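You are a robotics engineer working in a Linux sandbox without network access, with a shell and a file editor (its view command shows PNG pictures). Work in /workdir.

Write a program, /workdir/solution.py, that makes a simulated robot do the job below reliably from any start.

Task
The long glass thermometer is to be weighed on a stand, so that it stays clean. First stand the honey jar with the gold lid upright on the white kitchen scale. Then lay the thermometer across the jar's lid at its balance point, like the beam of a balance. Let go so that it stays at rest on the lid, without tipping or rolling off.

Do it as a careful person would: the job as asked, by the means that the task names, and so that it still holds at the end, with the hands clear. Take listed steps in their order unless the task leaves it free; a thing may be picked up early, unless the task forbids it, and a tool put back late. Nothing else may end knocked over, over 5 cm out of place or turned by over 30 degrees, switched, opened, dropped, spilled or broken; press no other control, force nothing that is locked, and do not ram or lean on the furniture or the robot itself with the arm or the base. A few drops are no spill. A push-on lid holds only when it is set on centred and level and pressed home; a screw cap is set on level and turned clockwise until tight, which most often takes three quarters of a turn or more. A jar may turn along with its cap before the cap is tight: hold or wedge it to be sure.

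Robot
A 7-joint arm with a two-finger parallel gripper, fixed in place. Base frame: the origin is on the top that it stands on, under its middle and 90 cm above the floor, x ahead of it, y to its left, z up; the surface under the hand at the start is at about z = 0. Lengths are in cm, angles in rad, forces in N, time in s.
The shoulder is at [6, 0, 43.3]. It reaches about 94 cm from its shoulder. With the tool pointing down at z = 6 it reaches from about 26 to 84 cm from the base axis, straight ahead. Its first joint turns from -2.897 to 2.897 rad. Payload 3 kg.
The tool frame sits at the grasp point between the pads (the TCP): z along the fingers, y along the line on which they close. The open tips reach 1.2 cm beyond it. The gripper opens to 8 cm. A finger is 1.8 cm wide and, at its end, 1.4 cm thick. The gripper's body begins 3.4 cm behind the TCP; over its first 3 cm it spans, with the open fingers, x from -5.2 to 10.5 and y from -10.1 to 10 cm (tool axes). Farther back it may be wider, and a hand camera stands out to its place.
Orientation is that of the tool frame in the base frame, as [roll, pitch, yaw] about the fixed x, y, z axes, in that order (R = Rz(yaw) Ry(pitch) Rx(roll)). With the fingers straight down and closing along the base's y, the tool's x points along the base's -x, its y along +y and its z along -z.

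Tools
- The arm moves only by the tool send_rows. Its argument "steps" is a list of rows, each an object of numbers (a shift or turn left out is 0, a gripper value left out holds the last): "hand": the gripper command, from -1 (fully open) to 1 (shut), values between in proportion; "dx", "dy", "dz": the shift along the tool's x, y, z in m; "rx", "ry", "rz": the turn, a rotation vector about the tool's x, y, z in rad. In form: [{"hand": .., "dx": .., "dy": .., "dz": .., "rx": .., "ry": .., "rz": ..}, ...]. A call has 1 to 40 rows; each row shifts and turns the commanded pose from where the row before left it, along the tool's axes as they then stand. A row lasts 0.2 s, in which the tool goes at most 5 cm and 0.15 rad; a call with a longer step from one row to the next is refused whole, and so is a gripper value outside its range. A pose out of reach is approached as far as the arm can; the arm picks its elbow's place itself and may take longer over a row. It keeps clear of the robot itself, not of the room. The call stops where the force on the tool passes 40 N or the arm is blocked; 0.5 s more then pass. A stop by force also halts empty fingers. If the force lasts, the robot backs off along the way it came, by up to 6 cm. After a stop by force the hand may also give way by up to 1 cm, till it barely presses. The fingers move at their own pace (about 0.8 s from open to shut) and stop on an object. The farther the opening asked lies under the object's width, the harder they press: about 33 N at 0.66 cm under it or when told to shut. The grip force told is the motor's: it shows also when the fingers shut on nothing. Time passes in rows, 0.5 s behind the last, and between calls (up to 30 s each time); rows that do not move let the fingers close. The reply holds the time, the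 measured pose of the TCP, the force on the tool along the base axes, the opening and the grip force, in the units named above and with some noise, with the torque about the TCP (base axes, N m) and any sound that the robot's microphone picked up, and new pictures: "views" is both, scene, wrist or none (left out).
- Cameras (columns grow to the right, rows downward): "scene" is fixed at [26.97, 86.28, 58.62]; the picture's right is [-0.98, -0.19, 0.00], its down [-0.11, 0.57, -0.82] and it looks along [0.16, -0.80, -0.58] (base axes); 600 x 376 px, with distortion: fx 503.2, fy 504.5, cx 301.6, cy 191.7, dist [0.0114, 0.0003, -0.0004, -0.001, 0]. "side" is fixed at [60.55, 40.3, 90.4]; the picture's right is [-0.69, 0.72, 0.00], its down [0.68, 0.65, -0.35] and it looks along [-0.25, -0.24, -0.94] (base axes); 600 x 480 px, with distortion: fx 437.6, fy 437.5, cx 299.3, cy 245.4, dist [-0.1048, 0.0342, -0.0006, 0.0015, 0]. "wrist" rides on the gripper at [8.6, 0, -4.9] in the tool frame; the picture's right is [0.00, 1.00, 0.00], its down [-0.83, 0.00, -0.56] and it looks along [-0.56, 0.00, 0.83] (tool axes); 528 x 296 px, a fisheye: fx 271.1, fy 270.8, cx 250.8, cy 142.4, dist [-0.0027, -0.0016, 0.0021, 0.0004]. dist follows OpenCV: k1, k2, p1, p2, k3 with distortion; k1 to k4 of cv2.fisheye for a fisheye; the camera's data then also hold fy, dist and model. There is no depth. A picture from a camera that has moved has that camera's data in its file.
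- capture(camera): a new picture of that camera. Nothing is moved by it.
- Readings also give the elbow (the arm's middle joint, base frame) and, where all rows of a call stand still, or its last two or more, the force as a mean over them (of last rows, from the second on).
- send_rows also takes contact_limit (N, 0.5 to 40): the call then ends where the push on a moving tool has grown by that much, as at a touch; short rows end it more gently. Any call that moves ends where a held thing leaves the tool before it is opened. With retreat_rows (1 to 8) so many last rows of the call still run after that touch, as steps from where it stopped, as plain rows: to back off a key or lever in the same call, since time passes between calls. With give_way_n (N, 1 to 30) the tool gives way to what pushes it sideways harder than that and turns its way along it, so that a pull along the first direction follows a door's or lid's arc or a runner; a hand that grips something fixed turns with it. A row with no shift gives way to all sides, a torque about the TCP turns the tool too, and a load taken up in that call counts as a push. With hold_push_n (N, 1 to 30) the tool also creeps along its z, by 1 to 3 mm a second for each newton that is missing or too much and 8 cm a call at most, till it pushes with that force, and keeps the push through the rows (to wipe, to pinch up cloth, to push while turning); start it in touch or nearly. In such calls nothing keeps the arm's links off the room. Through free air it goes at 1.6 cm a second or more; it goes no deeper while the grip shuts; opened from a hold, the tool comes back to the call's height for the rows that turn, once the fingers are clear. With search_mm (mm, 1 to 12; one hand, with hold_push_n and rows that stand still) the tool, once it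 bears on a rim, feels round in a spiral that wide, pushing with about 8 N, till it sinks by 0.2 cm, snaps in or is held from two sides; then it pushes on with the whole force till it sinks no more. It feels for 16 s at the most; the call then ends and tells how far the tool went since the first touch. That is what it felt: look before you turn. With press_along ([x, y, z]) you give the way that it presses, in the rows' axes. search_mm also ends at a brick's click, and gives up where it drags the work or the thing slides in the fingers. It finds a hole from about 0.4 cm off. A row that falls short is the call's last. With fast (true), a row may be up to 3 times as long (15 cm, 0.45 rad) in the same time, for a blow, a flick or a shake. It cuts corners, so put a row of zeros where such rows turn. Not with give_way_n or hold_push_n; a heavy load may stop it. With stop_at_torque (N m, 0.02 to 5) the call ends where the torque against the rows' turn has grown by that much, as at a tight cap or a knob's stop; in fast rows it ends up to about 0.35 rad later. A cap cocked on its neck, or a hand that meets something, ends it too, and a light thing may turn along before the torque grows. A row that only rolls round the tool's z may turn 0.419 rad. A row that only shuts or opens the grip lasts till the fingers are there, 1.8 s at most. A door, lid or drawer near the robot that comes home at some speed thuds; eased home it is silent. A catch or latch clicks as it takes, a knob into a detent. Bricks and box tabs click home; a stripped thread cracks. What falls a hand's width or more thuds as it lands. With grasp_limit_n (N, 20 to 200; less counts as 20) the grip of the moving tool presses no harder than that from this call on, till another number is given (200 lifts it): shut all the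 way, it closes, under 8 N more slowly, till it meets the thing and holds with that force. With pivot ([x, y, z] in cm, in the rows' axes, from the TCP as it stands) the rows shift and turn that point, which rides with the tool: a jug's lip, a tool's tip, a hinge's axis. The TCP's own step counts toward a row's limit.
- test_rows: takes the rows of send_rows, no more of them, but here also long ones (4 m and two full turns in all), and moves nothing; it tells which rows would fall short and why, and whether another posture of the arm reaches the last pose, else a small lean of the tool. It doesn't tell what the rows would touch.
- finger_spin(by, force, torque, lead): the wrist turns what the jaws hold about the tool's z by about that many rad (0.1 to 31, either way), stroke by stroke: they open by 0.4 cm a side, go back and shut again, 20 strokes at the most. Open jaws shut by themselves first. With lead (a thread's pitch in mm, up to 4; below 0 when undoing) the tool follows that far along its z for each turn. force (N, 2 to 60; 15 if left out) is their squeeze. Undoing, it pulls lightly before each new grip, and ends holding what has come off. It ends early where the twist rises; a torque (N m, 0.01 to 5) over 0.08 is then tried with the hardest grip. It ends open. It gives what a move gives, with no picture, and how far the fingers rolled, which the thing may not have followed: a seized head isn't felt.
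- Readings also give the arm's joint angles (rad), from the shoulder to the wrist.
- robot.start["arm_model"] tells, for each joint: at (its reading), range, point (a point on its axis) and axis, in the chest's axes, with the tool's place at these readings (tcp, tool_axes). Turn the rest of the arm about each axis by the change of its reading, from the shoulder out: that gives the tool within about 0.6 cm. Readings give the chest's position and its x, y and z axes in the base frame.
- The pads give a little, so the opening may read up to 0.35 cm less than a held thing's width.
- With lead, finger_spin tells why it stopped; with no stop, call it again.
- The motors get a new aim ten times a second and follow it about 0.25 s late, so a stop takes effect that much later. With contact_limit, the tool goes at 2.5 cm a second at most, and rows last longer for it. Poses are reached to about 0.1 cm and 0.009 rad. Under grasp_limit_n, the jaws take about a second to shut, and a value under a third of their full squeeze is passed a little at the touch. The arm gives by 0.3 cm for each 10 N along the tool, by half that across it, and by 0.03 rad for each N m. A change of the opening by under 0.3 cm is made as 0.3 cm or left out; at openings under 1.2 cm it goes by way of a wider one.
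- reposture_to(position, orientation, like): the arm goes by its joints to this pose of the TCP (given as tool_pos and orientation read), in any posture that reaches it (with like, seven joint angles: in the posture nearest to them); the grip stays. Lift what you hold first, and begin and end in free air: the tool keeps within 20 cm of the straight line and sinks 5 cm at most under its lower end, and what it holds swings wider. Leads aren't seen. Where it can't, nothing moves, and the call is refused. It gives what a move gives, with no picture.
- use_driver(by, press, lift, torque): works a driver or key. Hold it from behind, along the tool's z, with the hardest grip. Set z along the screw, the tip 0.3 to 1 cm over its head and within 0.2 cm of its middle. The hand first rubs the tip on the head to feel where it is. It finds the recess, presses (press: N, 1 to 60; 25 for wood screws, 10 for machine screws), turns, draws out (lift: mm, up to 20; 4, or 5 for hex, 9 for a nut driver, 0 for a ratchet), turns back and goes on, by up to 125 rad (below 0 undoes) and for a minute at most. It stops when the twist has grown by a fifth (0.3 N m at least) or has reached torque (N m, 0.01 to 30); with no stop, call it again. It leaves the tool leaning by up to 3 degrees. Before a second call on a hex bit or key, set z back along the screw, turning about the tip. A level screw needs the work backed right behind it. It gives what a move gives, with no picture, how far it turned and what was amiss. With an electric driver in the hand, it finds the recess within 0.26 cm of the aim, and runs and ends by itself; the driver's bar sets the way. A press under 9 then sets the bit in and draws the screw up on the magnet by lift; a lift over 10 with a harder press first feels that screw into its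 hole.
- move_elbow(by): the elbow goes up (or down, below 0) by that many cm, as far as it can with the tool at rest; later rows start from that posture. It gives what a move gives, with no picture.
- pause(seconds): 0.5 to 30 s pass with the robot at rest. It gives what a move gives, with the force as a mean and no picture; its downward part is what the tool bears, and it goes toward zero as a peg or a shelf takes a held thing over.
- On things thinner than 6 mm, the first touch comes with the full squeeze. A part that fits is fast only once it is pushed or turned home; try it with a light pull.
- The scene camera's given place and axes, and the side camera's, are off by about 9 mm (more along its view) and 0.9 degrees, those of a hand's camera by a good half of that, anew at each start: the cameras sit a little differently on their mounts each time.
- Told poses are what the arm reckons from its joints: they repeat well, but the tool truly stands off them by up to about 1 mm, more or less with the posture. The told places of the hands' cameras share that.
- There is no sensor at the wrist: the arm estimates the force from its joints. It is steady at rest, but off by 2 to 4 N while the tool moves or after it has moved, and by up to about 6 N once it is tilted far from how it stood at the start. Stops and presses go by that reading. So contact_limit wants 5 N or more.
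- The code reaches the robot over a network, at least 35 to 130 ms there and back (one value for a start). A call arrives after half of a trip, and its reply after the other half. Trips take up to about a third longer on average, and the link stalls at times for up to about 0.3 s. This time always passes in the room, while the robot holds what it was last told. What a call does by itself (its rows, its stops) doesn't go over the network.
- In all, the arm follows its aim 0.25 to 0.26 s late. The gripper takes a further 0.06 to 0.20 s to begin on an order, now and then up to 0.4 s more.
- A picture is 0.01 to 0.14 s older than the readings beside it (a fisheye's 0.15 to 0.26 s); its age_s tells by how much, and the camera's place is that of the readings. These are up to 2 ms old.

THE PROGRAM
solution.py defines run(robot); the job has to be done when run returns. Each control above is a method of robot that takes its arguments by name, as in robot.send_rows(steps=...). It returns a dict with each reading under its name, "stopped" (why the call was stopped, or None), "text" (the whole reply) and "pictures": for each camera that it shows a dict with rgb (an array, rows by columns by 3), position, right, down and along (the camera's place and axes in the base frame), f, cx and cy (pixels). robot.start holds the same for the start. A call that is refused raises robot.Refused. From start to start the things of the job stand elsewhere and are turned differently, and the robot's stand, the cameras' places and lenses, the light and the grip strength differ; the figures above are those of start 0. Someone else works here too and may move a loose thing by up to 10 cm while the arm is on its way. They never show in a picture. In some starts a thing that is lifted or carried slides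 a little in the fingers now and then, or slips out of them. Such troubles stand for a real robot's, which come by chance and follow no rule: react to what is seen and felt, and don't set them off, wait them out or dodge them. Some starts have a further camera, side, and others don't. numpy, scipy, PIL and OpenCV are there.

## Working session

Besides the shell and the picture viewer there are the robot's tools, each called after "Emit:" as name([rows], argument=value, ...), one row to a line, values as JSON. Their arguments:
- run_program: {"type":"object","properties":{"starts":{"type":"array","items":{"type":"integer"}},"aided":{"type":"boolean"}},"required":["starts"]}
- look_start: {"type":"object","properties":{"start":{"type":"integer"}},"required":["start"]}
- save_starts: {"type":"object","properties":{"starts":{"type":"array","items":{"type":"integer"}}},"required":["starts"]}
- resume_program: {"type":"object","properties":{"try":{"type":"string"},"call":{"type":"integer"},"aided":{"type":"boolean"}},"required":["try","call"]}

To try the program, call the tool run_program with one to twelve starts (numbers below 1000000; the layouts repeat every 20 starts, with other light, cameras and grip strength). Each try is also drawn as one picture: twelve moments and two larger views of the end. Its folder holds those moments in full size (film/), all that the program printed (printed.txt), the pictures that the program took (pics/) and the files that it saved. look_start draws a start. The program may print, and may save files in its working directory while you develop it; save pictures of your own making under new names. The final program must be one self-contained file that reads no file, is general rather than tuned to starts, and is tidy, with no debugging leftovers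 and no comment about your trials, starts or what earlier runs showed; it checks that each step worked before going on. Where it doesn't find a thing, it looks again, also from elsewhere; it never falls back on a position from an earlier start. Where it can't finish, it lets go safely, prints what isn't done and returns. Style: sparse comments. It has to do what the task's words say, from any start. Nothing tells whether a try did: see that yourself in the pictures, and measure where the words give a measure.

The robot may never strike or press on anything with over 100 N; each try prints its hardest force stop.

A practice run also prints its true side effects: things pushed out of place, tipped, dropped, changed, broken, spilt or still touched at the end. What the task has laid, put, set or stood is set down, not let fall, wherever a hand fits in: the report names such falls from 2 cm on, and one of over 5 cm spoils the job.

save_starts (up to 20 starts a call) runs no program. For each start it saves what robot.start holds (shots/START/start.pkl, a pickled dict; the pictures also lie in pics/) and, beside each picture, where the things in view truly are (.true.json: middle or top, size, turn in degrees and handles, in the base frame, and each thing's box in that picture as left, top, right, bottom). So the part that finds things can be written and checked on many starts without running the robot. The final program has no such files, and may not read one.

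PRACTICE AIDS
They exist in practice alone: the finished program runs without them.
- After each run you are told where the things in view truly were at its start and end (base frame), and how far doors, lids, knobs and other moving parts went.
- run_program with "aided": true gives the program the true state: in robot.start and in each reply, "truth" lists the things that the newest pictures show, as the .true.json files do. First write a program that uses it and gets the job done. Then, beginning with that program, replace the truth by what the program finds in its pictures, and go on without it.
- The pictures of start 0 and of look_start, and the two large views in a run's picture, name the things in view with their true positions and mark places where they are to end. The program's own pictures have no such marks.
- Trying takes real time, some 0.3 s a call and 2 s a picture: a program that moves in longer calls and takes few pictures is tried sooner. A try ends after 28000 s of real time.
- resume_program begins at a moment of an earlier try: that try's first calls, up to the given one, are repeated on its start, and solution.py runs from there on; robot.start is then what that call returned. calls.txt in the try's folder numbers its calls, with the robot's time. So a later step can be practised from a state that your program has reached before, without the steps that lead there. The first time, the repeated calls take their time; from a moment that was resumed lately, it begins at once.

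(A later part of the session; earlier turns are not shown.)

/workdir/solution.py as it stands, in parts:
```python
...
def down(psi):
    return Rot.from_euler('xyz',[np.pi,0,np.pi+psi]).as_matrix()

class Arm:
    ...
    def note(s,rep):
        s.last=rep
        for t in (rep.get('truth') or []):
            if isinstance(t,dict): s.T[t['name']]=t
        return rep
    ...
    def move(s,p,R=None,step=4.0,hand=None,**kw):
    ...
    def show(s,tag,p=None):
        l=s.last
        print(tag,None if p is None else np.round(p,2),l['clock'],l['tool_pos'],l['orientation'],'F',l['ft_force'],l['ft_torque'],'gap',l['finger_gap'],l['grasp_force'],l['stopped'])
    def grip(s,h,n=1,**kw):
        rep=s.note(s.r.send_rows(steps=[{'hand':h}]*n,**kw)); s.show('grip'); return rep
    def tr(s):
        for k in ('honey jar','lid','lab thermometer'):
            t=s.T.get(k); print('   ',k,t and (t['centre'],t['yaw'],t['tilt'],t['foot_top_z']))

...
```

View /workdir/runs/002_start0/film.png

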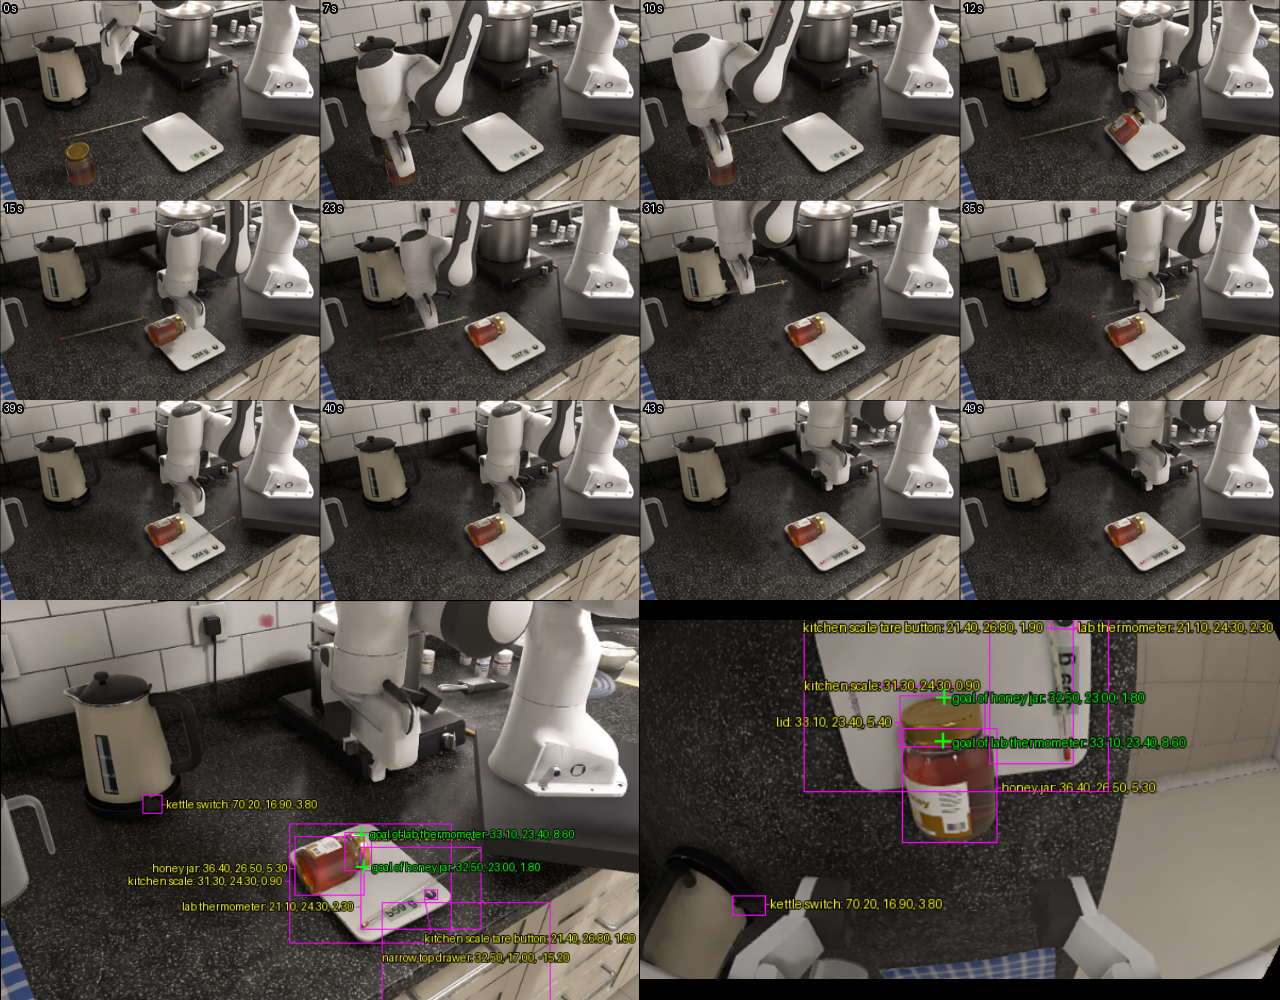

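```bash
cd /workdir; cat > dev/mont.py <<'E'
import sys,cv2,numpy as np
out=sys.argv[1]; cols=int(sys.argv[2]); sc=float(sys.argv[3]); fs=sys.argv[4:]
ims=[]
for f in fs:
    im=cv2.imread(f)
    im=cv2.resize(im,None,fx=sc,fy=sc,interpolation=cv2.INTER_CUBIC if sc>1 else cv2.INTER_AREA)
    cv2.putText(im,'/'.join(f.split('/')[-3::2]),(4,16),0,0.5,(0,255,255),1); ims.append(im)
h=max(i.shape[0] for i in ims); w=max(i.shape[1] for i in ims)
ims=[cv2.copyMakeBorder(i,0,h-i.shape[0],0,w-i.shape[1],0) for i in ims]
while len(ims)%cols: ims.append(np.zeros_like(ims[0]))
cv2.imwrite(out,np.vstack([np.hstack(ims[k:k+cols]) for k in range(0,len(ims),cols)]))
E
P=runs/002_start0/pics; python3 dev/mont.py dev/a.png 2 1.7 $P/00{1,2,3,4,5,6}_wrist.png; python3 dev/mont.py dev/b.png 2 1.7 $P/0{11,12,13,17,18,19}_wrist.png
```

```text
(no output)
```

View /workdir/dev/a.png

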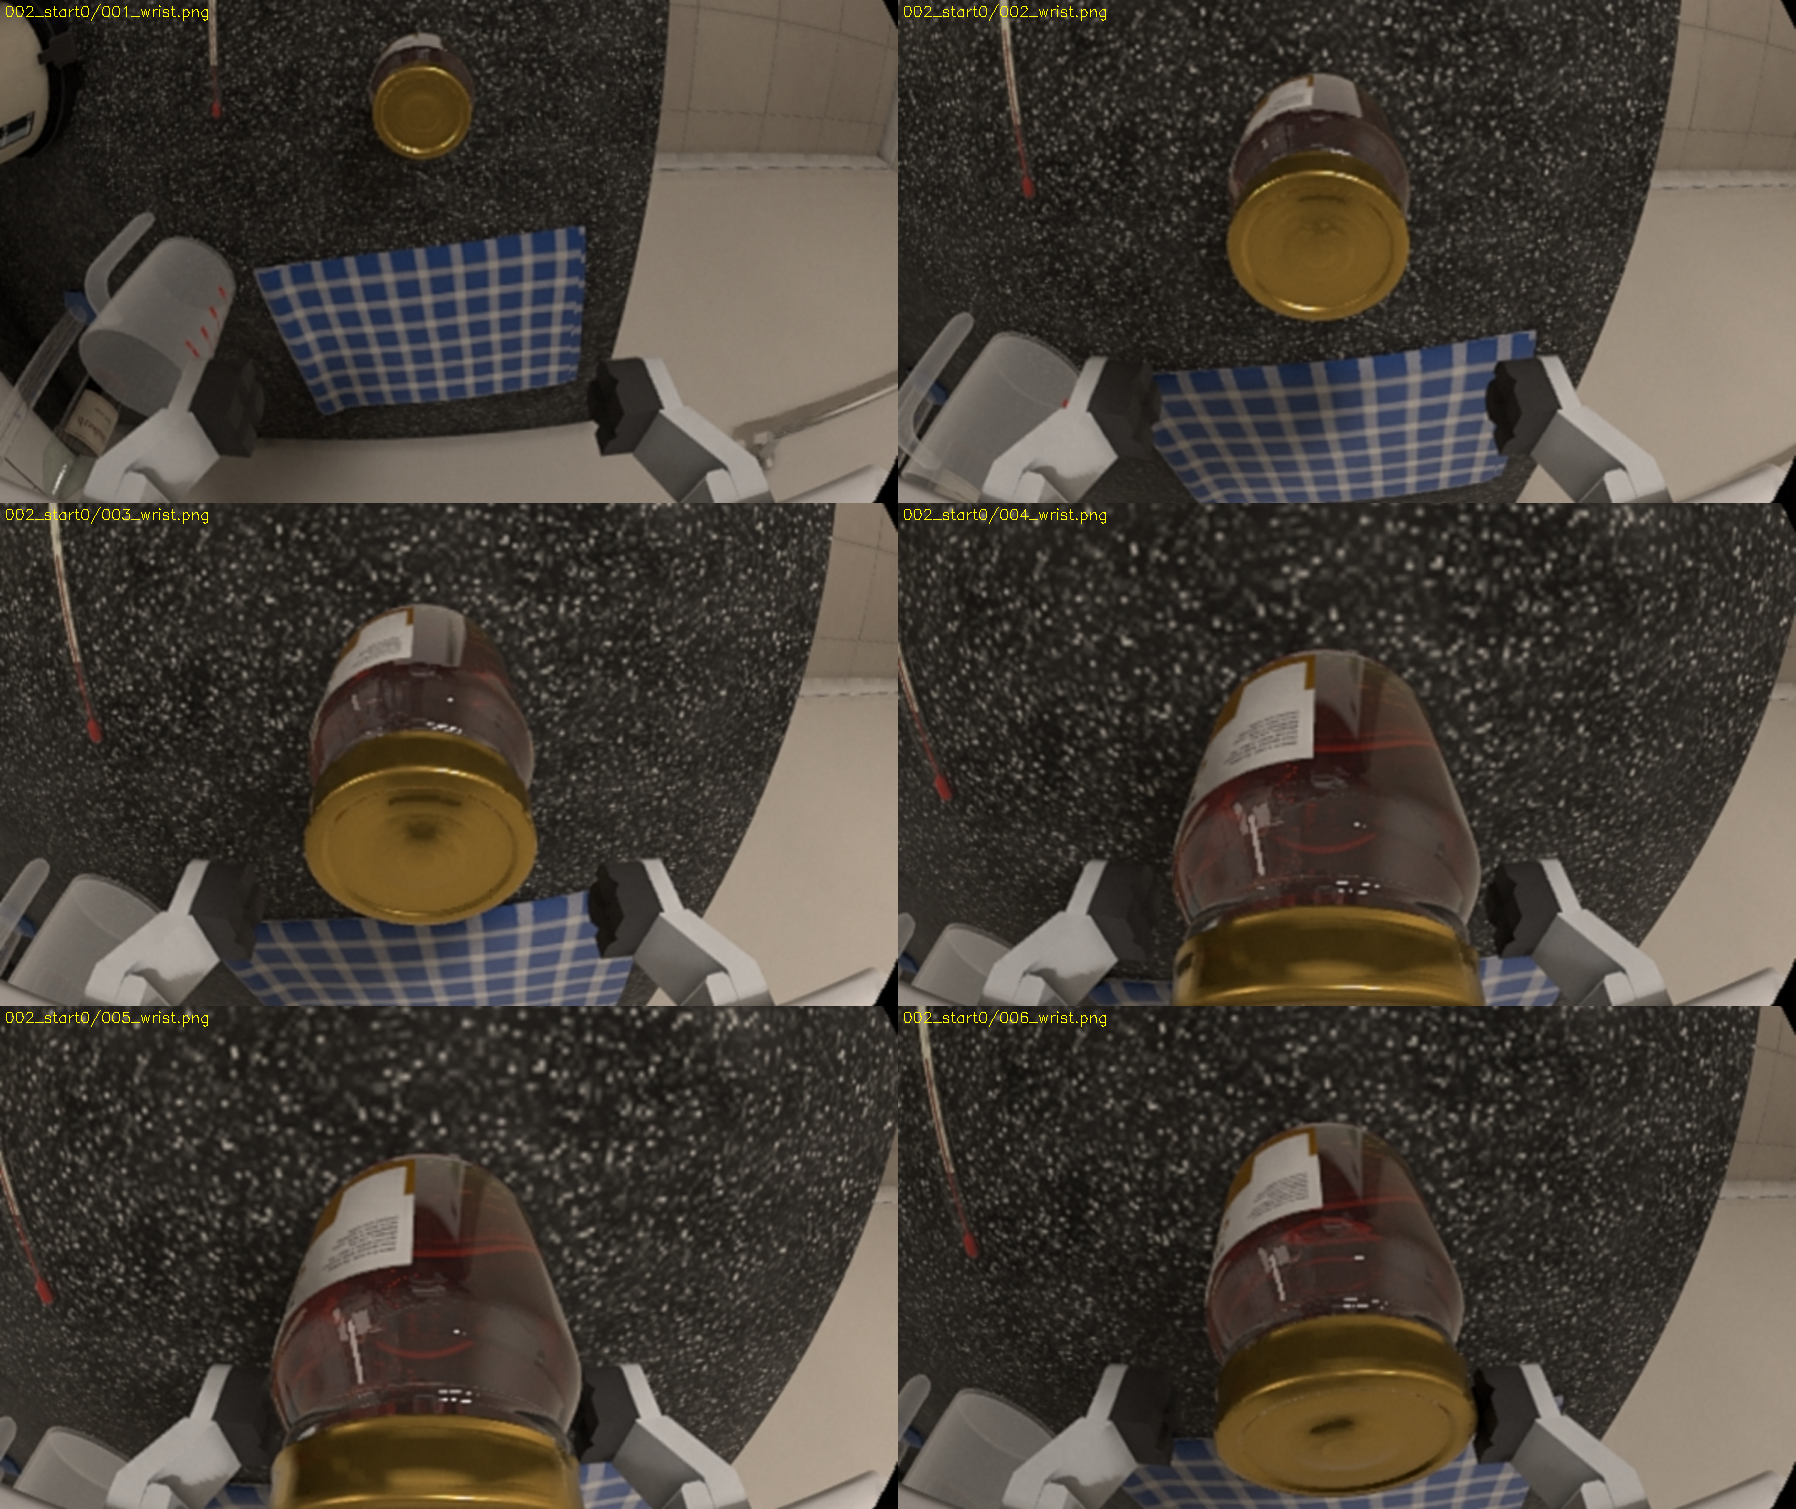

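View /workdir/dev/b.png

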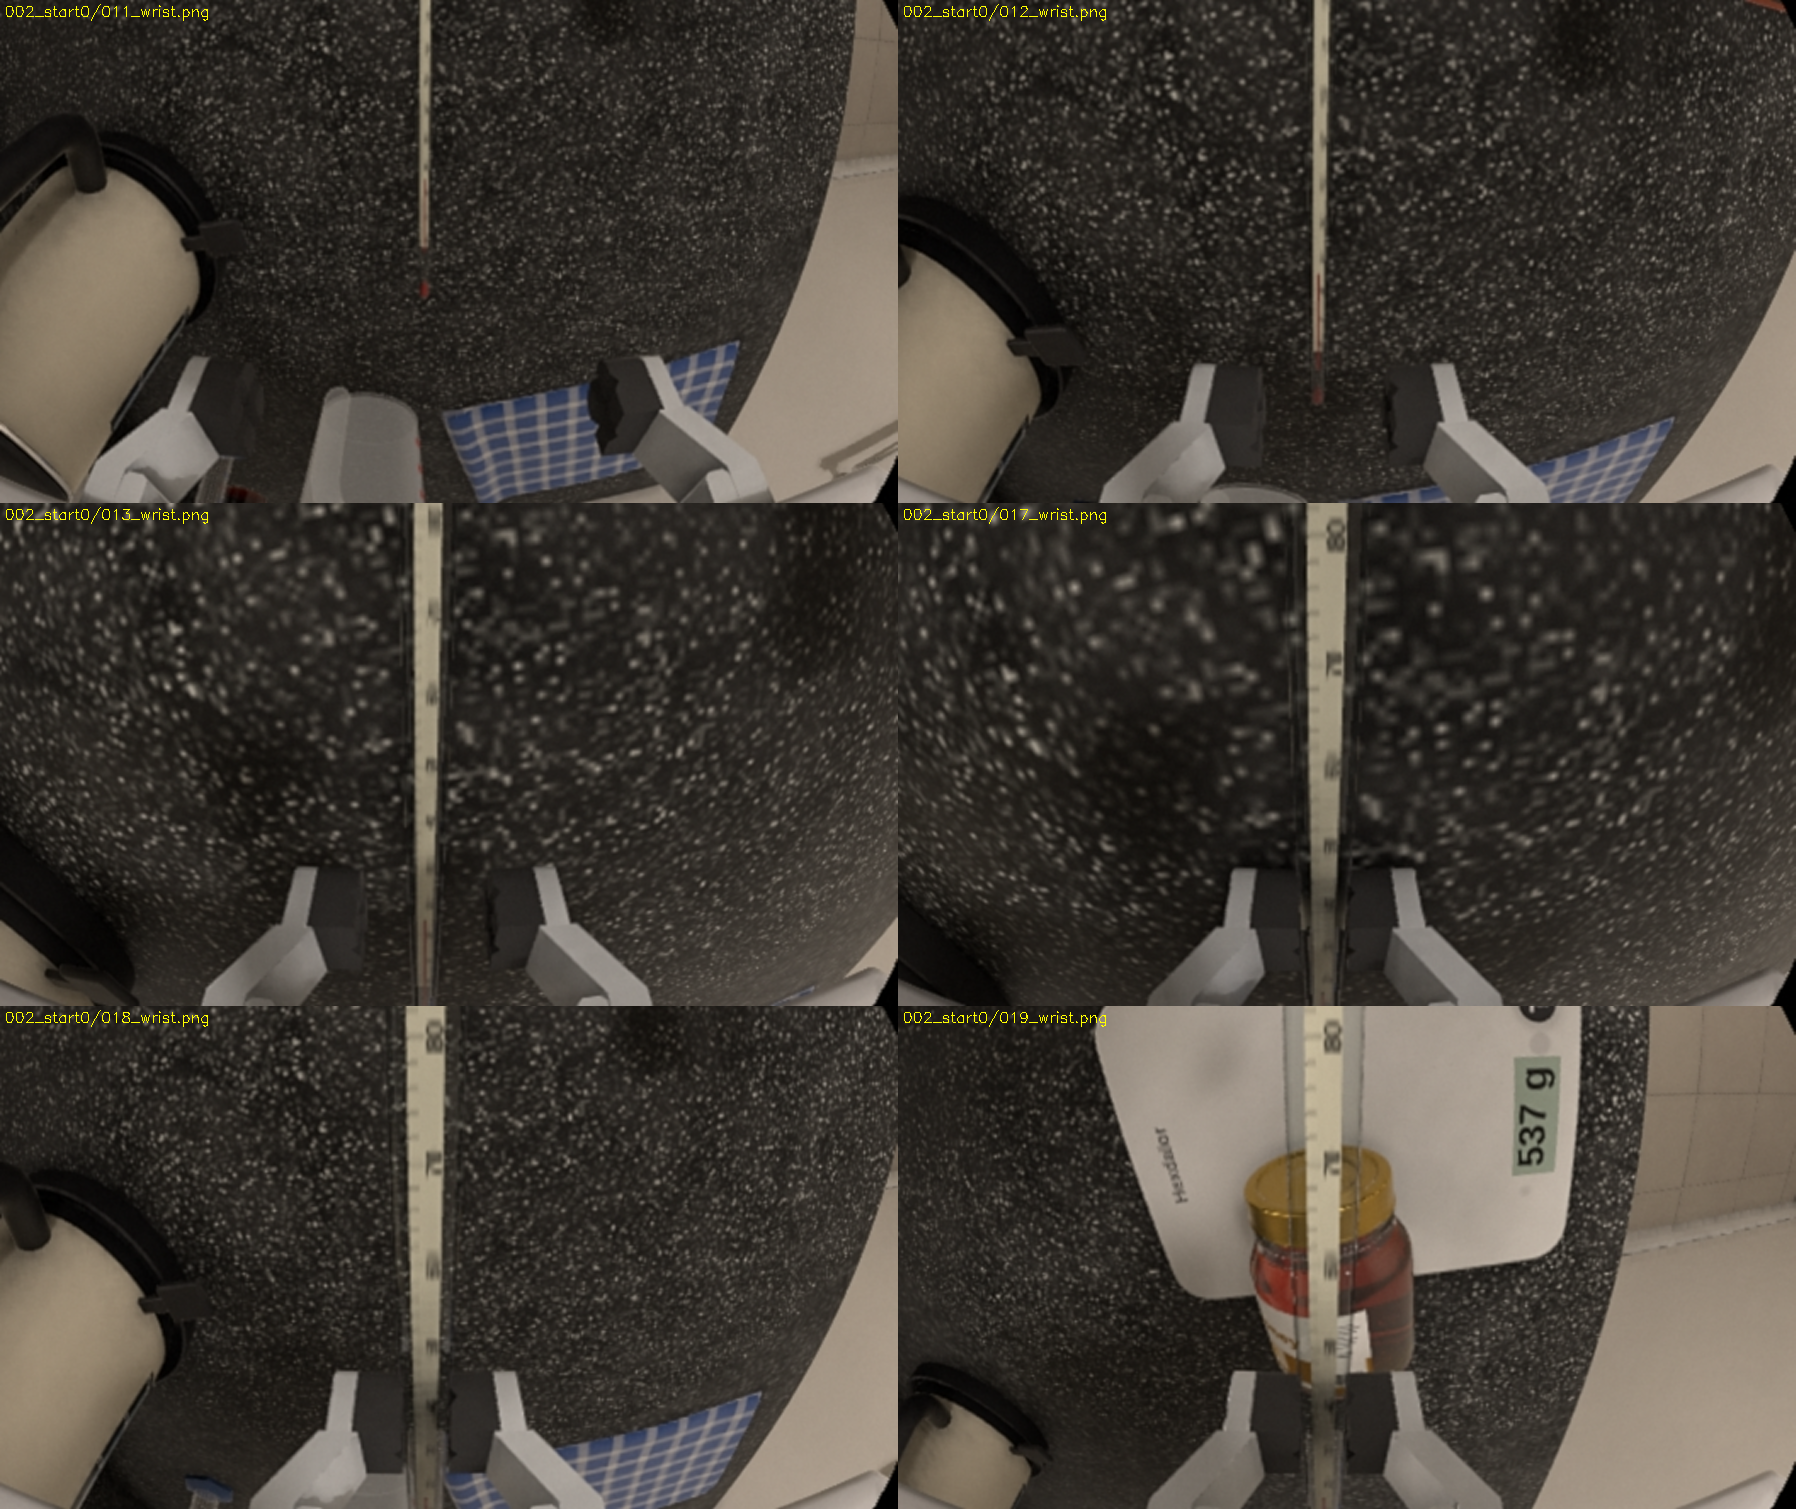

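```bash
cd /workdir; sed -n '1,/^def run/p' solution.py | head -n -1 > dev/arm_head.py; cat dev/arm_head.py > solution.py; cat >> solution.py <<'E'
def run(robot):
    a=Arm(robot)
    jar=np.array(a.T['lid']['centre'])
    psi=np.radians(40)
    a.move([jar[0],jar[1],30],down(psi))
    for z in (7.05,6.7,9.3,9.0):
        print('=== z',z)
        a.move([jar[0],jar[1],14],down(psi),views='wrist')
        jar=np.array(a.T['lid']['centre'])
        a.move([jar[0],jar[1],12],down(psi))
        a.move([jar[0],jar[1],z],down(psi),step=1,contact_limit=8)
        a.grip(1,n=2)
        for dz in (0.3,0.8,1.6):
            a.move([jar[0],jar[1],z+dz],down(psi),step=0.3,views='wrist'); a.tr()
        a.note(robot.pause(seconds=3)); a.show('pause')
        a.note(robot.capture(camera='wrist')); a.tr()
        a.move([jar[0],jar[1],z-0.5],down(psi),step=0.3,contact_limit=6)
        a.grip(-1)
E
```

```text
(no output)
```

Emit:
run_program(starts=[0,1], aided=true)

```text
start 0: the program crashed; ended at 15 s after 10 calls; force stops 0; side effects: honey jar is still touched; honey jar/cap is still touched; picture: runs/003_start0/film.png
truly, at the start (base frame, cm): honey jar middle [56.0, 43.6, 4.8], turned 49.0 degrees; kitchen scale pan top [33.1, 23.5, 1.8], turned -135.0 degrees; lab thermometer middle [56.8, 23.6, 0.6], turned -145.0 degrees; lid middle [56.0, 43.6, 9.3], turned 49.0 degrees; kitchen scale middle [31.8, 24.8, 0.9], turned -135.0 degrees; kettle switch middle [70.2, 16.9, 3.8], turned to 0.0 degrees (shut 0.0, open 14.0); kettle lid middle [77.8, 8.8, 21.5], turned to -0.0 degrees (shut 0.0, open 82.0); kitchen scale tare button middle [21.8, 26.9, 1.9], slid to -0.0 (shut 0.0, open 0.2); kettle middle [75.1, 8.2, 11.4], turned -165.0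 degrees; kettle base middle [78.1, 9.0, 1.2], turned -165.0 degrees; measuring jug middle [85.9, 36.5, 7.3], turned -135.0 degrees
truly, at the end (base frame, cm): honey jar middle [55.9, 43.5, 4.8], turned 54.0 degrees; kitchen scale pan top [33.1, 23.5, 1.8], turned -135.0 degrees; lab thermometer middle [56.8, 23.6, 0.6], turned -145.0 degrees; lid middle [55.9, 43.5, 9.3], turned 54.0 degrees; tea towel middle [76.5, 62.4, 0.3], its own corners [[71.4, 81.9, 0.1], [71.2, 81.4, 0.3], [71.8, 81.1, 0.4], [72.1, 80.8, 0.6]], 26% lying open; kettle switch middle [70.2, 16.9, 3.8], turned to 0.0 degrees (shut 0.0, open 14.0); measuring jug middle [85.9, 36.5, 7.3], turned -135.0 degrees; kitchen scale middle [31.8, 24.8, 0.9], turned -135.0 degrees; kitchen scale tare button middle [21.8, 26.9, 1.9], slid to -0.0 (shut 0.0, open 0.2); kettle middle [75.1, 8.2, 11.4], turned -165.0 degrees; kettle base middle [78.1, 9.0, 1.2], turned -165.0 degrees; narrow top drawer middle [32.5, 17.0, -15.2], slid to 0.0 (shut 0.0, open 42.0); kettle lid middle [77.8, 8.8, 21.5], turned to -0.0 degrees (shut 0.0, open 82.0)
truly, parts that move: kettle switch turns from 0 (shut) to 14 (open) degrees: 0 at the start, 0 to 0 on the way, 0 at the end; kettle lid turns from 0 (shut) to 82 (open) degrees: -0 at the start, -0 to -0 on the way, -0 at the end; kitchen scale tare button slides from 0 (shut) to 2 (open) mm: -0 at the start, -0 to -0 on the way, -0 at the end; narrow top drawer slides from 0 (shut) to 420 (open) mm: 0 at the start, 0 to 0 on the way, 0 at the end
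95, 43.55, 30.08] [-3.14, 0.0, -2.44] F [-1.0, -0.8, 0.5] [0.0, -0.06, -0.01] gap 8.0 0.1 None
=== z 7.05
move [56.  43.6 14. ] 3.4 [56.02, 43.64, 13.94] [-3.14, 0.002, -2.442] F [0.1, -1.1, 2.0] [0.14, -0.11, -0.08] gap 8.0 0.1 None
move [56.  43.6 12. ] 4.2 [55.98, 43.67, 12.06] [3.138, -0.004, -2.45] F [-1.0, -0.7, 2.5] [0.09, -0.09, -0.09] gap 8.0 0.2 None
move [56.   43.6   7.05] 6.7 [56.04, 43.58, 7.06] [3.141, 0.0, -2.445] F [-2.3, -0.9, -0.5] [0.08, -0.26, -0.02] gap 8.0 0.1 None
grip None 8.1 [56.06, 43.58, 7.07] [3.14, 0.002, -2.445] F [-1.3, -1.4, -0.4] [0.16, -0.23, -0.05] gap 6.88 32.8 None
move [56.   43.6   7.35] 8.8 [55.9, 43.58, 7.08] [3.14, 0.0, -2.445] F [-1.3, -0.1, -2.9] [0.04, -0.19, -0.02] gap 6.88 32.9 None
    honey jar ([55.8, 43.6, 4.9], 49.0, 0, [0.0, 9.7])
    lid ([55.8, 43.6, 9.3], 49.0, 0, [8.6, 10.0])
    lab thermometer ([56.8, 23.6, 0.6], -145.0, 0, [0.0, 1.1])
move [56.   43.6   7.85] 10.0 [56.02, 43.66, 8.08] [3.14, 0.0, -2.437] F [-5.2, -1.9, 9.2] [0.32, 0.33, 0.06] gap 6.39 0.4 None
    honey jar ([56.0, 43.6, 4.8], 50.0, 0, [0.0, 9.6])
    lid ([56.0, 43.6, 9.3], 50.0, 0, [8.6, 10.0])
    lab thermometer ([56.8, 23.6, 0.6], -145.0, 0, [0.0, 1.1])
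move [56.   43.6   8.65] 11.0 [56.03, 43.52, 8.54] [-3.14, -0.002, -2.445] F [-0.1, -1.9, -1.8] [0.02, 0.01, -0.13] gap 5.95 33.3 None
    honey jar ([55.9, 43.4, 4.8], 54.0, 0, [0.0, 9.6])
    lid ([55.9, 43.5, 9.3], 54.0, 0, [8.5, 10.0])
    lab thermometer ([56.8, 23.6, 0.6], -145.0, 0, [0.0, 1.1])
pause None 14.5 [56.05, 43.55, 8.54] [-3.138, -0.002, -2.445] F [-0.6, -1.9, -2.8] [0.02, 0.0, -0.12] gap 5.95 32.6 None
    honey jar ([55.9, 43.5, 4.8], 54.0, 0, [0.0, 9.6])
    lid ([55.9, 43.5, 9.3], 54.0, 0, [8.5, 10.0])
    lab thermometer ([56.8, 23.6, 0.6], -145.0, 0, [0.0, 1.1])
Traceback (most recent call last):
  File "solution.py", line 61, in run
    a.move([jar[0],jar[1],z-0.5],down(psi),step=0.3,contact_limit=6)
    ~~~~~~^^^^^^^^^^^^^^^^^^^^^^^^^^^^^^^^^^^^^^^^^^^^^^^^^^^^^^^^^^
  File "solution.py", line 22, in move
    p=np.array(p,float); p0,R0=s.p,s.R
                               ^^^
  File "solution.py", line 18, in p
    def p(s): return np.array(s.last['tool_pos'],float)
                              ~~~~~~^^^^^^^^^^^^
KeyError: 'tool_pos'

start 1: the program crashed; ended at 16 s after 10 calls; force stops 0; side effects: honey jar is still touched; picture: runs/003_start1/film.png
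truly, at the start (base frame, cm): honey jar middle [51.7, 38.3, 4.8], turned -93.0 degrees; kitchen scale pan top [33.1, 23.5, 1.8], turned -135.0 degrees; lab thermometer middle [54.3, 15.8, 0.6], turned 23.0 degrees; lid middle [51.7, 38.3, 9.3], turned -93.0 degrees; kettle lid middle [77.8, 8.8, 21.5], turned to -0.0 degrees (shut 0.0, open 82.0); stock pot lid middle [38.5, -27.2, 27.9], turned -127.0 degrees; kettle middle [75.1, 8.2, 11.4], turned -165.0 degrees; kettle switch middle [70.2, 16.9, 3.8], turned to 0.0 degrees (shut 0.0, open 14.0); kitchen scale middle [31.8, 24.8, 0.9], turned -135.0 degrees; stock pot middle [38.5, -27.2, 16.1], turned -127.0 degrees; induction plate middle [37.1, -25.8, 3.3], turned -135.0 degrees; kettle base middle [78.1, 9.0, 1.2], turned -165.0 degrees; induction plate plug middle [74.3, -27.6, 22.0], turned -135.0 degrees; kitchen scale tare button middle [21.8, 26.9, 1.9], slid to -0.0 (shut 0.0, open 0.2)
truly, at the end (base frame, cm): honey jar middle [51.7, 38.3, 6.4], turned -94.0 degrees; kitchen scale pan top [33.1, 23.5, 1.8], turned -135.0 degrees; lab thermometer middle [54.3, 15.8, 0.6], turned 23.0 degrees; lid middle [51.7, 38.3, 10.9], turned -94.0 degrees; kitchen scale middle [31.8, 24.8, 0.9], turned -135.0 degrees; kettle switch middle [70.2, 16.9, 3.8], turned to 0.0 degrees (shut 0.0, open 14.0); kitchen scale tare button middle [21.8, 26.9, 1.9], slid to -0.0 (shut 0.0, open 0.2); measuring jug middle [85.9, 36.5, 7.3], turned -135.0 degrees; tea towel middle [76.5, 62.4, 0.3], its own corners [[71.4, 81.9, 0.1], [71.2, 81.4, 0.3], [71.8, 81.1, 0.4], [72.1, 80.8, 0.6]], 26% lying open; narrow top drawer middle [32.5, 17.0, -15.2], slid to 0.0 (shut 0.0, open 42.0); kettle middle [75.1, 8.2, 11.4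], turned -165.0 degrees; kettle base middle [78.1, 9.0, 1.2], turned -165.0 degrees; kettle lid middle [77.8, 8.8, 21.5], turned to -0.0 degrees (shut 0.0, open 82.0)
truly, parts that move: kettle lid turns from 0 (shut) to 82 (open) degrees: -0 at the start, -0 to -0 on the way, -0 at the end; kettle switch turns from 0 (shut) to 14 (open) degrees: 0 at the start, 0 to 0 on the way, 0 at the end; kitchen scale tare button slides from 0 (shut) to 2 (open) mm: -0 at the start, -0 to -0 on the way, -0 at the end; narrow top drawer slides from 0 (shut) to 420 (open) mm: 0 at the start, 0 to 0 on the way, 0 at the end
8.36, 29.98] [-3.138, -0.005, -2.444] F [0.3, 1.4, 0.1] [-0.27, 0.05, 0.23] gap 8.01 0.0 None
=== z 7.05
move [51.7 38.3 14. ] 3.8 [51.74, 38.37, 14.05] [-3.142, 0.002, -2.445] F [1.0, -0.4, 0.9] [-0.06, 0.18, 0.28] gap 8.01 0.1 None
move [51.7 38.3 12. ] 4.6 [51.76, 38.26, 11.99] [-3.141, 0.002, -2.447] F [0.9, -0.7, -0.1] [-0.03, 0.25, 0.28] gap 8.01 0.0 None
move [51.7  38.3   7.05] 7.2 [51.69, 38.26, 7.0] [3.142, 0.002, -2.438] F [0.3, 0.2, 0.6] [-0.26, 0.05, 0.03] gap 8.01 0.0 None
grip None 9.1 [51.69, 38.28, 7.01] [3.142, 0.001, -2.437] F [0.7, 0.4, -0.1] [-0.29, 0.13, 0.25] gap 6.79 25.0 None
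move [51.7  38.3   7.35] 10.1 [51.7, 38.26, 7.11] [3.142, 0.0, -2.445] F [0.5, 0.2, -5.7] [-0.13, 0.18, 0.31] gap 6.79 24.7 None
    honey jar ([51.7, 38.2, 4.9], -94.0, 0, [0.1, 9.7])
    lid ([51.7, 38.2, 9.4], -94.0, 0, [8.7, 10.1])
    lab thermometer ([54.3, 15.8, 0.6], 23.0, 0, [0.0, 1.1])
move [51.7  38.3   7.85] 11.3 [51.66, 38.38, 8.11] [3.142, 0.0, -2.445] F [-0.4, -1.2, -5.6] [-0.09, 0.04, 0.13] gap 6.79 25.1 None
    honey jar ([51.6, 38.4, 5.9], -94.0, 0, [1.1, 10.7])
    lid ([51.6, 38.4, 10.3], -94.0, 0, [9.6, 11.0])
    lab thermometer ([54.3, 15.8, 0.6], 23.0, 0, [0.0, 1.1])
move [51.7  38.3   8.65] 12.3 [51.73, 38.28, 8.61] [3.142, 0.0, -2.445] F [0.0, -0.2, -6.0] [-0.19, 0.11, 0.18] gap 6.79 24.7 None
    honey jar ([51.7, 38.3, 6.4], -94.0, 0, [1.6, 11.2])
    lid ([51.7, 38.3, 10.9], -94.0, 0, [10.2, 11.6])
    lab thermometer ([54.3, 15.8, 0.6], 23.0, 0, [0.0, 1.1])
pause None 15.9 [51.74, 38.29, 8.61] [3.142, 0.0, -2.445] F [0.0, -0.3, -6.1] [-0.18, 0.11, 0.19] gap 6.79 24.9 None
    honey jar ([51.7, 38.3, 6.4], -94.0, 0, [1.6, 11.2])
    lid ([51.7, 38.3, 10.9], -94.0, 0, [10.2, 11.6])
    lab thermometer ([54.3, 15.8, 0.6], 23.0, 0, [0.0, 1.1])
Traceback (most recent call last):
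  File "solution.py", line 61, in run
    a.move([jar[0],jar[1],z-0.5],down(psi),step=0.3,contact_limit=6)
    ~~~~~~^^^^^^^^^^^^^^^^^^^^^^^^^^^^^^^^^^^^^^^^^^^^^^^^^^^^^^^^^^
  File "solution.py", line 22, in move
    p=np.array(p,float); p0,R0=s.p,s.R
                               ^^^
  File "solution.py", line 18, in p
    def p(s): return np.array(s.last['tool_pos'],float)
                              ~~~~~~^^^^^^^^^^^^
KeyError: 'tool_pos'
```

```bash
cd /workdir; python3 - <<'E'
s=open('dev/arm_head.py').read()
s=s.replace("        s.last=rep\n","        if 'tool_pos' in rep: s.last=rep\n")
open('dev/arm_head.py','w').write(s)
E
cat dev/arm_head.py > solution.py; cat >> solution.py <<'E'
def run(robot):
    a=Arm(robot)
    jar=np.array(a.T['lid']['centre'])
    psi=np.radians(40)
    a.move([jar[0],jar[1],30],down(psi))
    for z in (6.8,7.05,7.05,9.3,9.0):
        print('=== z',z)
        a.move([jar[0],jar[1],13],down(psi),views='wrist')
        jar=np.array(a.T['lid']['centre'])
        a.move([jar[0],jar[1],z],down(psi),step=1,contact_limit=8)
        a.grip(1,n=2)
        for dz in (0.4,1.0,2.0):
            a.move([jar[0],jar[1],z+dz],down(psi),step=0.3)
        a.note(robot.pause(seconds=3)); a.show('pause')
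        a.note(robot.capture(camera='wrist')); print(a.T['honey jar'])
        a.move([jar[0],jar[1],z-0.3],down(psi),step=0.3,contact_limit=6)
        a.grip(-1)
E
```

```text
(no output)
```

Emit:
run_program(starts=[0], aided=true)

```text
start 0: the program ran to its end; ended at 80 s after 51 calls; force stops 0; side effects: none; picture: runs/004_start0/film.png
truly, at the start (base frame, cm): honey jar middle [56.0, 43.6, 4.8], turned 49.0 degrees; kitchen scale pan top [33.1, 23.5, 1.8], turned -135.0 degrees; lab thermometer middle [56.8, 23.6, 0.6], turned -145.0 degrees; lid middle [56.0, 43.6, 9.3], turned 49.0 degrees; kitchen scale middle [31.8, 24.8, 0.9], turned -135.0 degrees; kettle switch middle [70.2, 16.9, 3.8], turned to 0.0 degrees (shut 0.0, open 14.0); kettle lid middle [77.8, 8.8, 21.5], turned to -0.0 degrees (shut 0.0, open 82.0); kitchen scale tare button middle [21.8, 26.9, 1.9], slid to -0.0 (shut 0.0, open 0.2); kettle middle [75.1, 8.2, 11.4], turned -165.0 degrees; kettle base middle [78.1, 9.0, 1.2], turned -165.0 degrees; measuring jug middle [85.9, 36.5, 7.3], turned -135.0 degrees
truly, at the end (base frame, cm): honey jar middle [55.7, 44.1, 4.8], turned 48.0 degrees; kitchen scale pan top [33.1, 23.5, 1.8], turned -135.0 degrees; lab thermometer middle [56.8, 23.6, 0.6], turned -145.0 degrees; lid middle [55.7, 44.1, 9.3], turned 48.0 degrees; tea towel middle [76.5, 62.4, 0.3], its own corners [[71.4, 81.9, 0.1], [71.2, 81.4, 0.3], [71.8, 81.1, 0.4], [72.1, 80.8, 0.6]], 26% lying open; kettle switch middle [70.2, 16.9, 3.8], turned to 0.0 degrees (shut 0.0, open 14.0); measuring jug middle [85.9, 36.5, 7.3], turned -135.0 degrees; kitchen scale middle [31.8, 24.8, 0.9], turned -135.0 degrees; kitchen scale tare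 button middle [21.8, 26.9, 1.9], slid to -0.0 (shut 0.0, open 0.2); kettle middle [75.1, 8.2, 11.4], turned -165.0 degrees; kettle base middle [78.1, 9.0, 1.2], turned -165.0 degrees; narrow top drawer middle [32.5, 17.0, -15.2], slid to 0.0 (shut 0.0, open 42.0); kettle lid middle [77.8, 8.8, 21.5], turned to -0.0 degrees (shut 0.0, open 82.0)
truly, parts that move: kettle switch turns from 0 (shut) to 14 (open) degrees: 0 at the start, 0 to 0 on the way, 0 at the end; kettle lid turns from 0 (shut) to 82 (open) degrees: -0 at the start, -0 to -0 on the way, -0 at the end; kitchen scale tare button slides from 0 (shut) to 2 (open) mm: -0 at the start, -0 to -0 on the way, -0 at the end; narrow top drawer slides from 0 (shut) to 420 (open) mm: 0 at the start, 0 to 0 on the way, 0 at the end
0.2] [0.2, -0.1, 0.08] gap 5.86 32.6 None
move [55.8 44.1  9.7] 54.9 [55.76, 44.15, 9.49] [-3.14, 0.003, -2.442] F [-0.3, 0.0, -6.3] [0.04, -0.13, 0.03] gap 5.86 32.7 None
move [55.8 44.1 10.3] 56.0 [55.8, 44.13, 10.55] [3.14, -0.004, -2.45] F [-1.7, -0.2, -5.4] [0.01, -0.15, -0.07] gap 5.86 33.1 None
move [55.8 44.1 11.3] 57.2 [55.85, 44.05, 11.28] [-3.14, 0.005, -2.442] F [-3.3, -1.7, -5.8] [0.16, -0.25, -0.02] gap 5.86 32.5 None
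pause None 60.8 [55.84, 44.05, 11.25] [-3.14, 0.005, -2.442] F [-3.2, -1.7, -5.9] [0.15, -0.25, -0.02] gap 5.86 33.4 None
{'name': 'honey jar', 'centre': [55.8, 44.1, 6.8], 'size': [7.0, 7.0, 9.6], 'yaw': 49.0, 'tilt': 1, 'foot_top_z': [1.9, 11.6]}
move [55.8 44.1  9. ] 63.3 [55.8, 44.11, 9.3] [3.138, -0.004, -2.442] F [-1.5, -1.6, -4.3] [0.14, -0.18, 0.0] gap 5.86 33.2 stopped in row 8: the force on the tool changed by as much as was asked; the commanded pose now lies on the row's line, as far along as the tool got
grip None 64.5 [55.76, 44.11, 9.3] [3.138, -0.004, -2.442] F [-1.5, -1.2, -0.4] [0.14, -0.16, -0.02] gap 7.97 0.1 None
=== z 9.0
move [55.8 44.1 13. ] 65.2 [55.75, 44.02, 12.94] [-3.14, 0.004, -2.442] F [-2.4, -1.1, 0.1] [0.1, -0.29, -0.04] gap 7.97 0.0 None
move [55.8 44.1  9. ] 67.4 [55.82, 44.2, 9.03] [-3.14, 0.004, -2.442] F [-0.1, -1.0, 0.7] [0.1, -0.08, -0.05] gap 7.97 0.1 None
grip None 69.0 [55.84, 44.16, 9.03] [-3.135, 0.0, -2.442] F [-0.4, -2.7, 1.4] [0.3, -0.1, -0.04] gap 5.92 32.7 None
move [55.8 44.1  9.4] 69.9 [55.79, 44.09, 9.2] [3.136, -0.005, -2.442] F [-0.2, 0.8, -5.2] [-0.12, -0.14, -0.06] gap 5.92 33.1 None
move [55.8 44.1 10. ] 71.1 [55.75, 44.09, 10.17] [-3.141, 0.004, -2.45] F [-1.6, -0.1, -4.9] [0.04, -0.24, -0.01] gap 5.92 33.1 None
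move [55.8 44.1 11. ] 72.2 [55.88, 44.09, 11.07] [-3.141, 0.004, -2.441] F [-1.6, 0.8, -5.2] [-0.07, -0.21, -0.04] gap 5.92 32.9 None
pause None 75.8 [55.86, 44.09, 11.04] [-3.141, 0.004, -2.441] F [-1.6, 0.9, -5.3] [-0.08, -0.23, -0.03] gap 5.92 32.8 None
{'name': 'honey jar', 'centre': [55.8, 44.1, 6.8], 'size': [7.0, 7.0, 9.6], 'yaw': 49.0, 'tilt': 0, 'foot_top_z': [2.0, 11.6]}
move [55.8 44.1  8.7] 78.3 [55.78, 44.1, 9.02] [-3.14, -0.009, -2.442] F [-0.4, -0.1, -4.6] [0.05, -0.12, 0.0] gap 5.92 32.8 stopped in row 8: the force on the tool changed by as much as was asked; the commanded pose now lies on the row's line, as far along as the tool got
grip None 79.5 [55.79, 44.11, 9.03] [-3.14, -0.009, -2.442] F [-0.4, 0.2, 1.1] [0.01, -0.12, 0.01] gap 8.0 0.1 None
```

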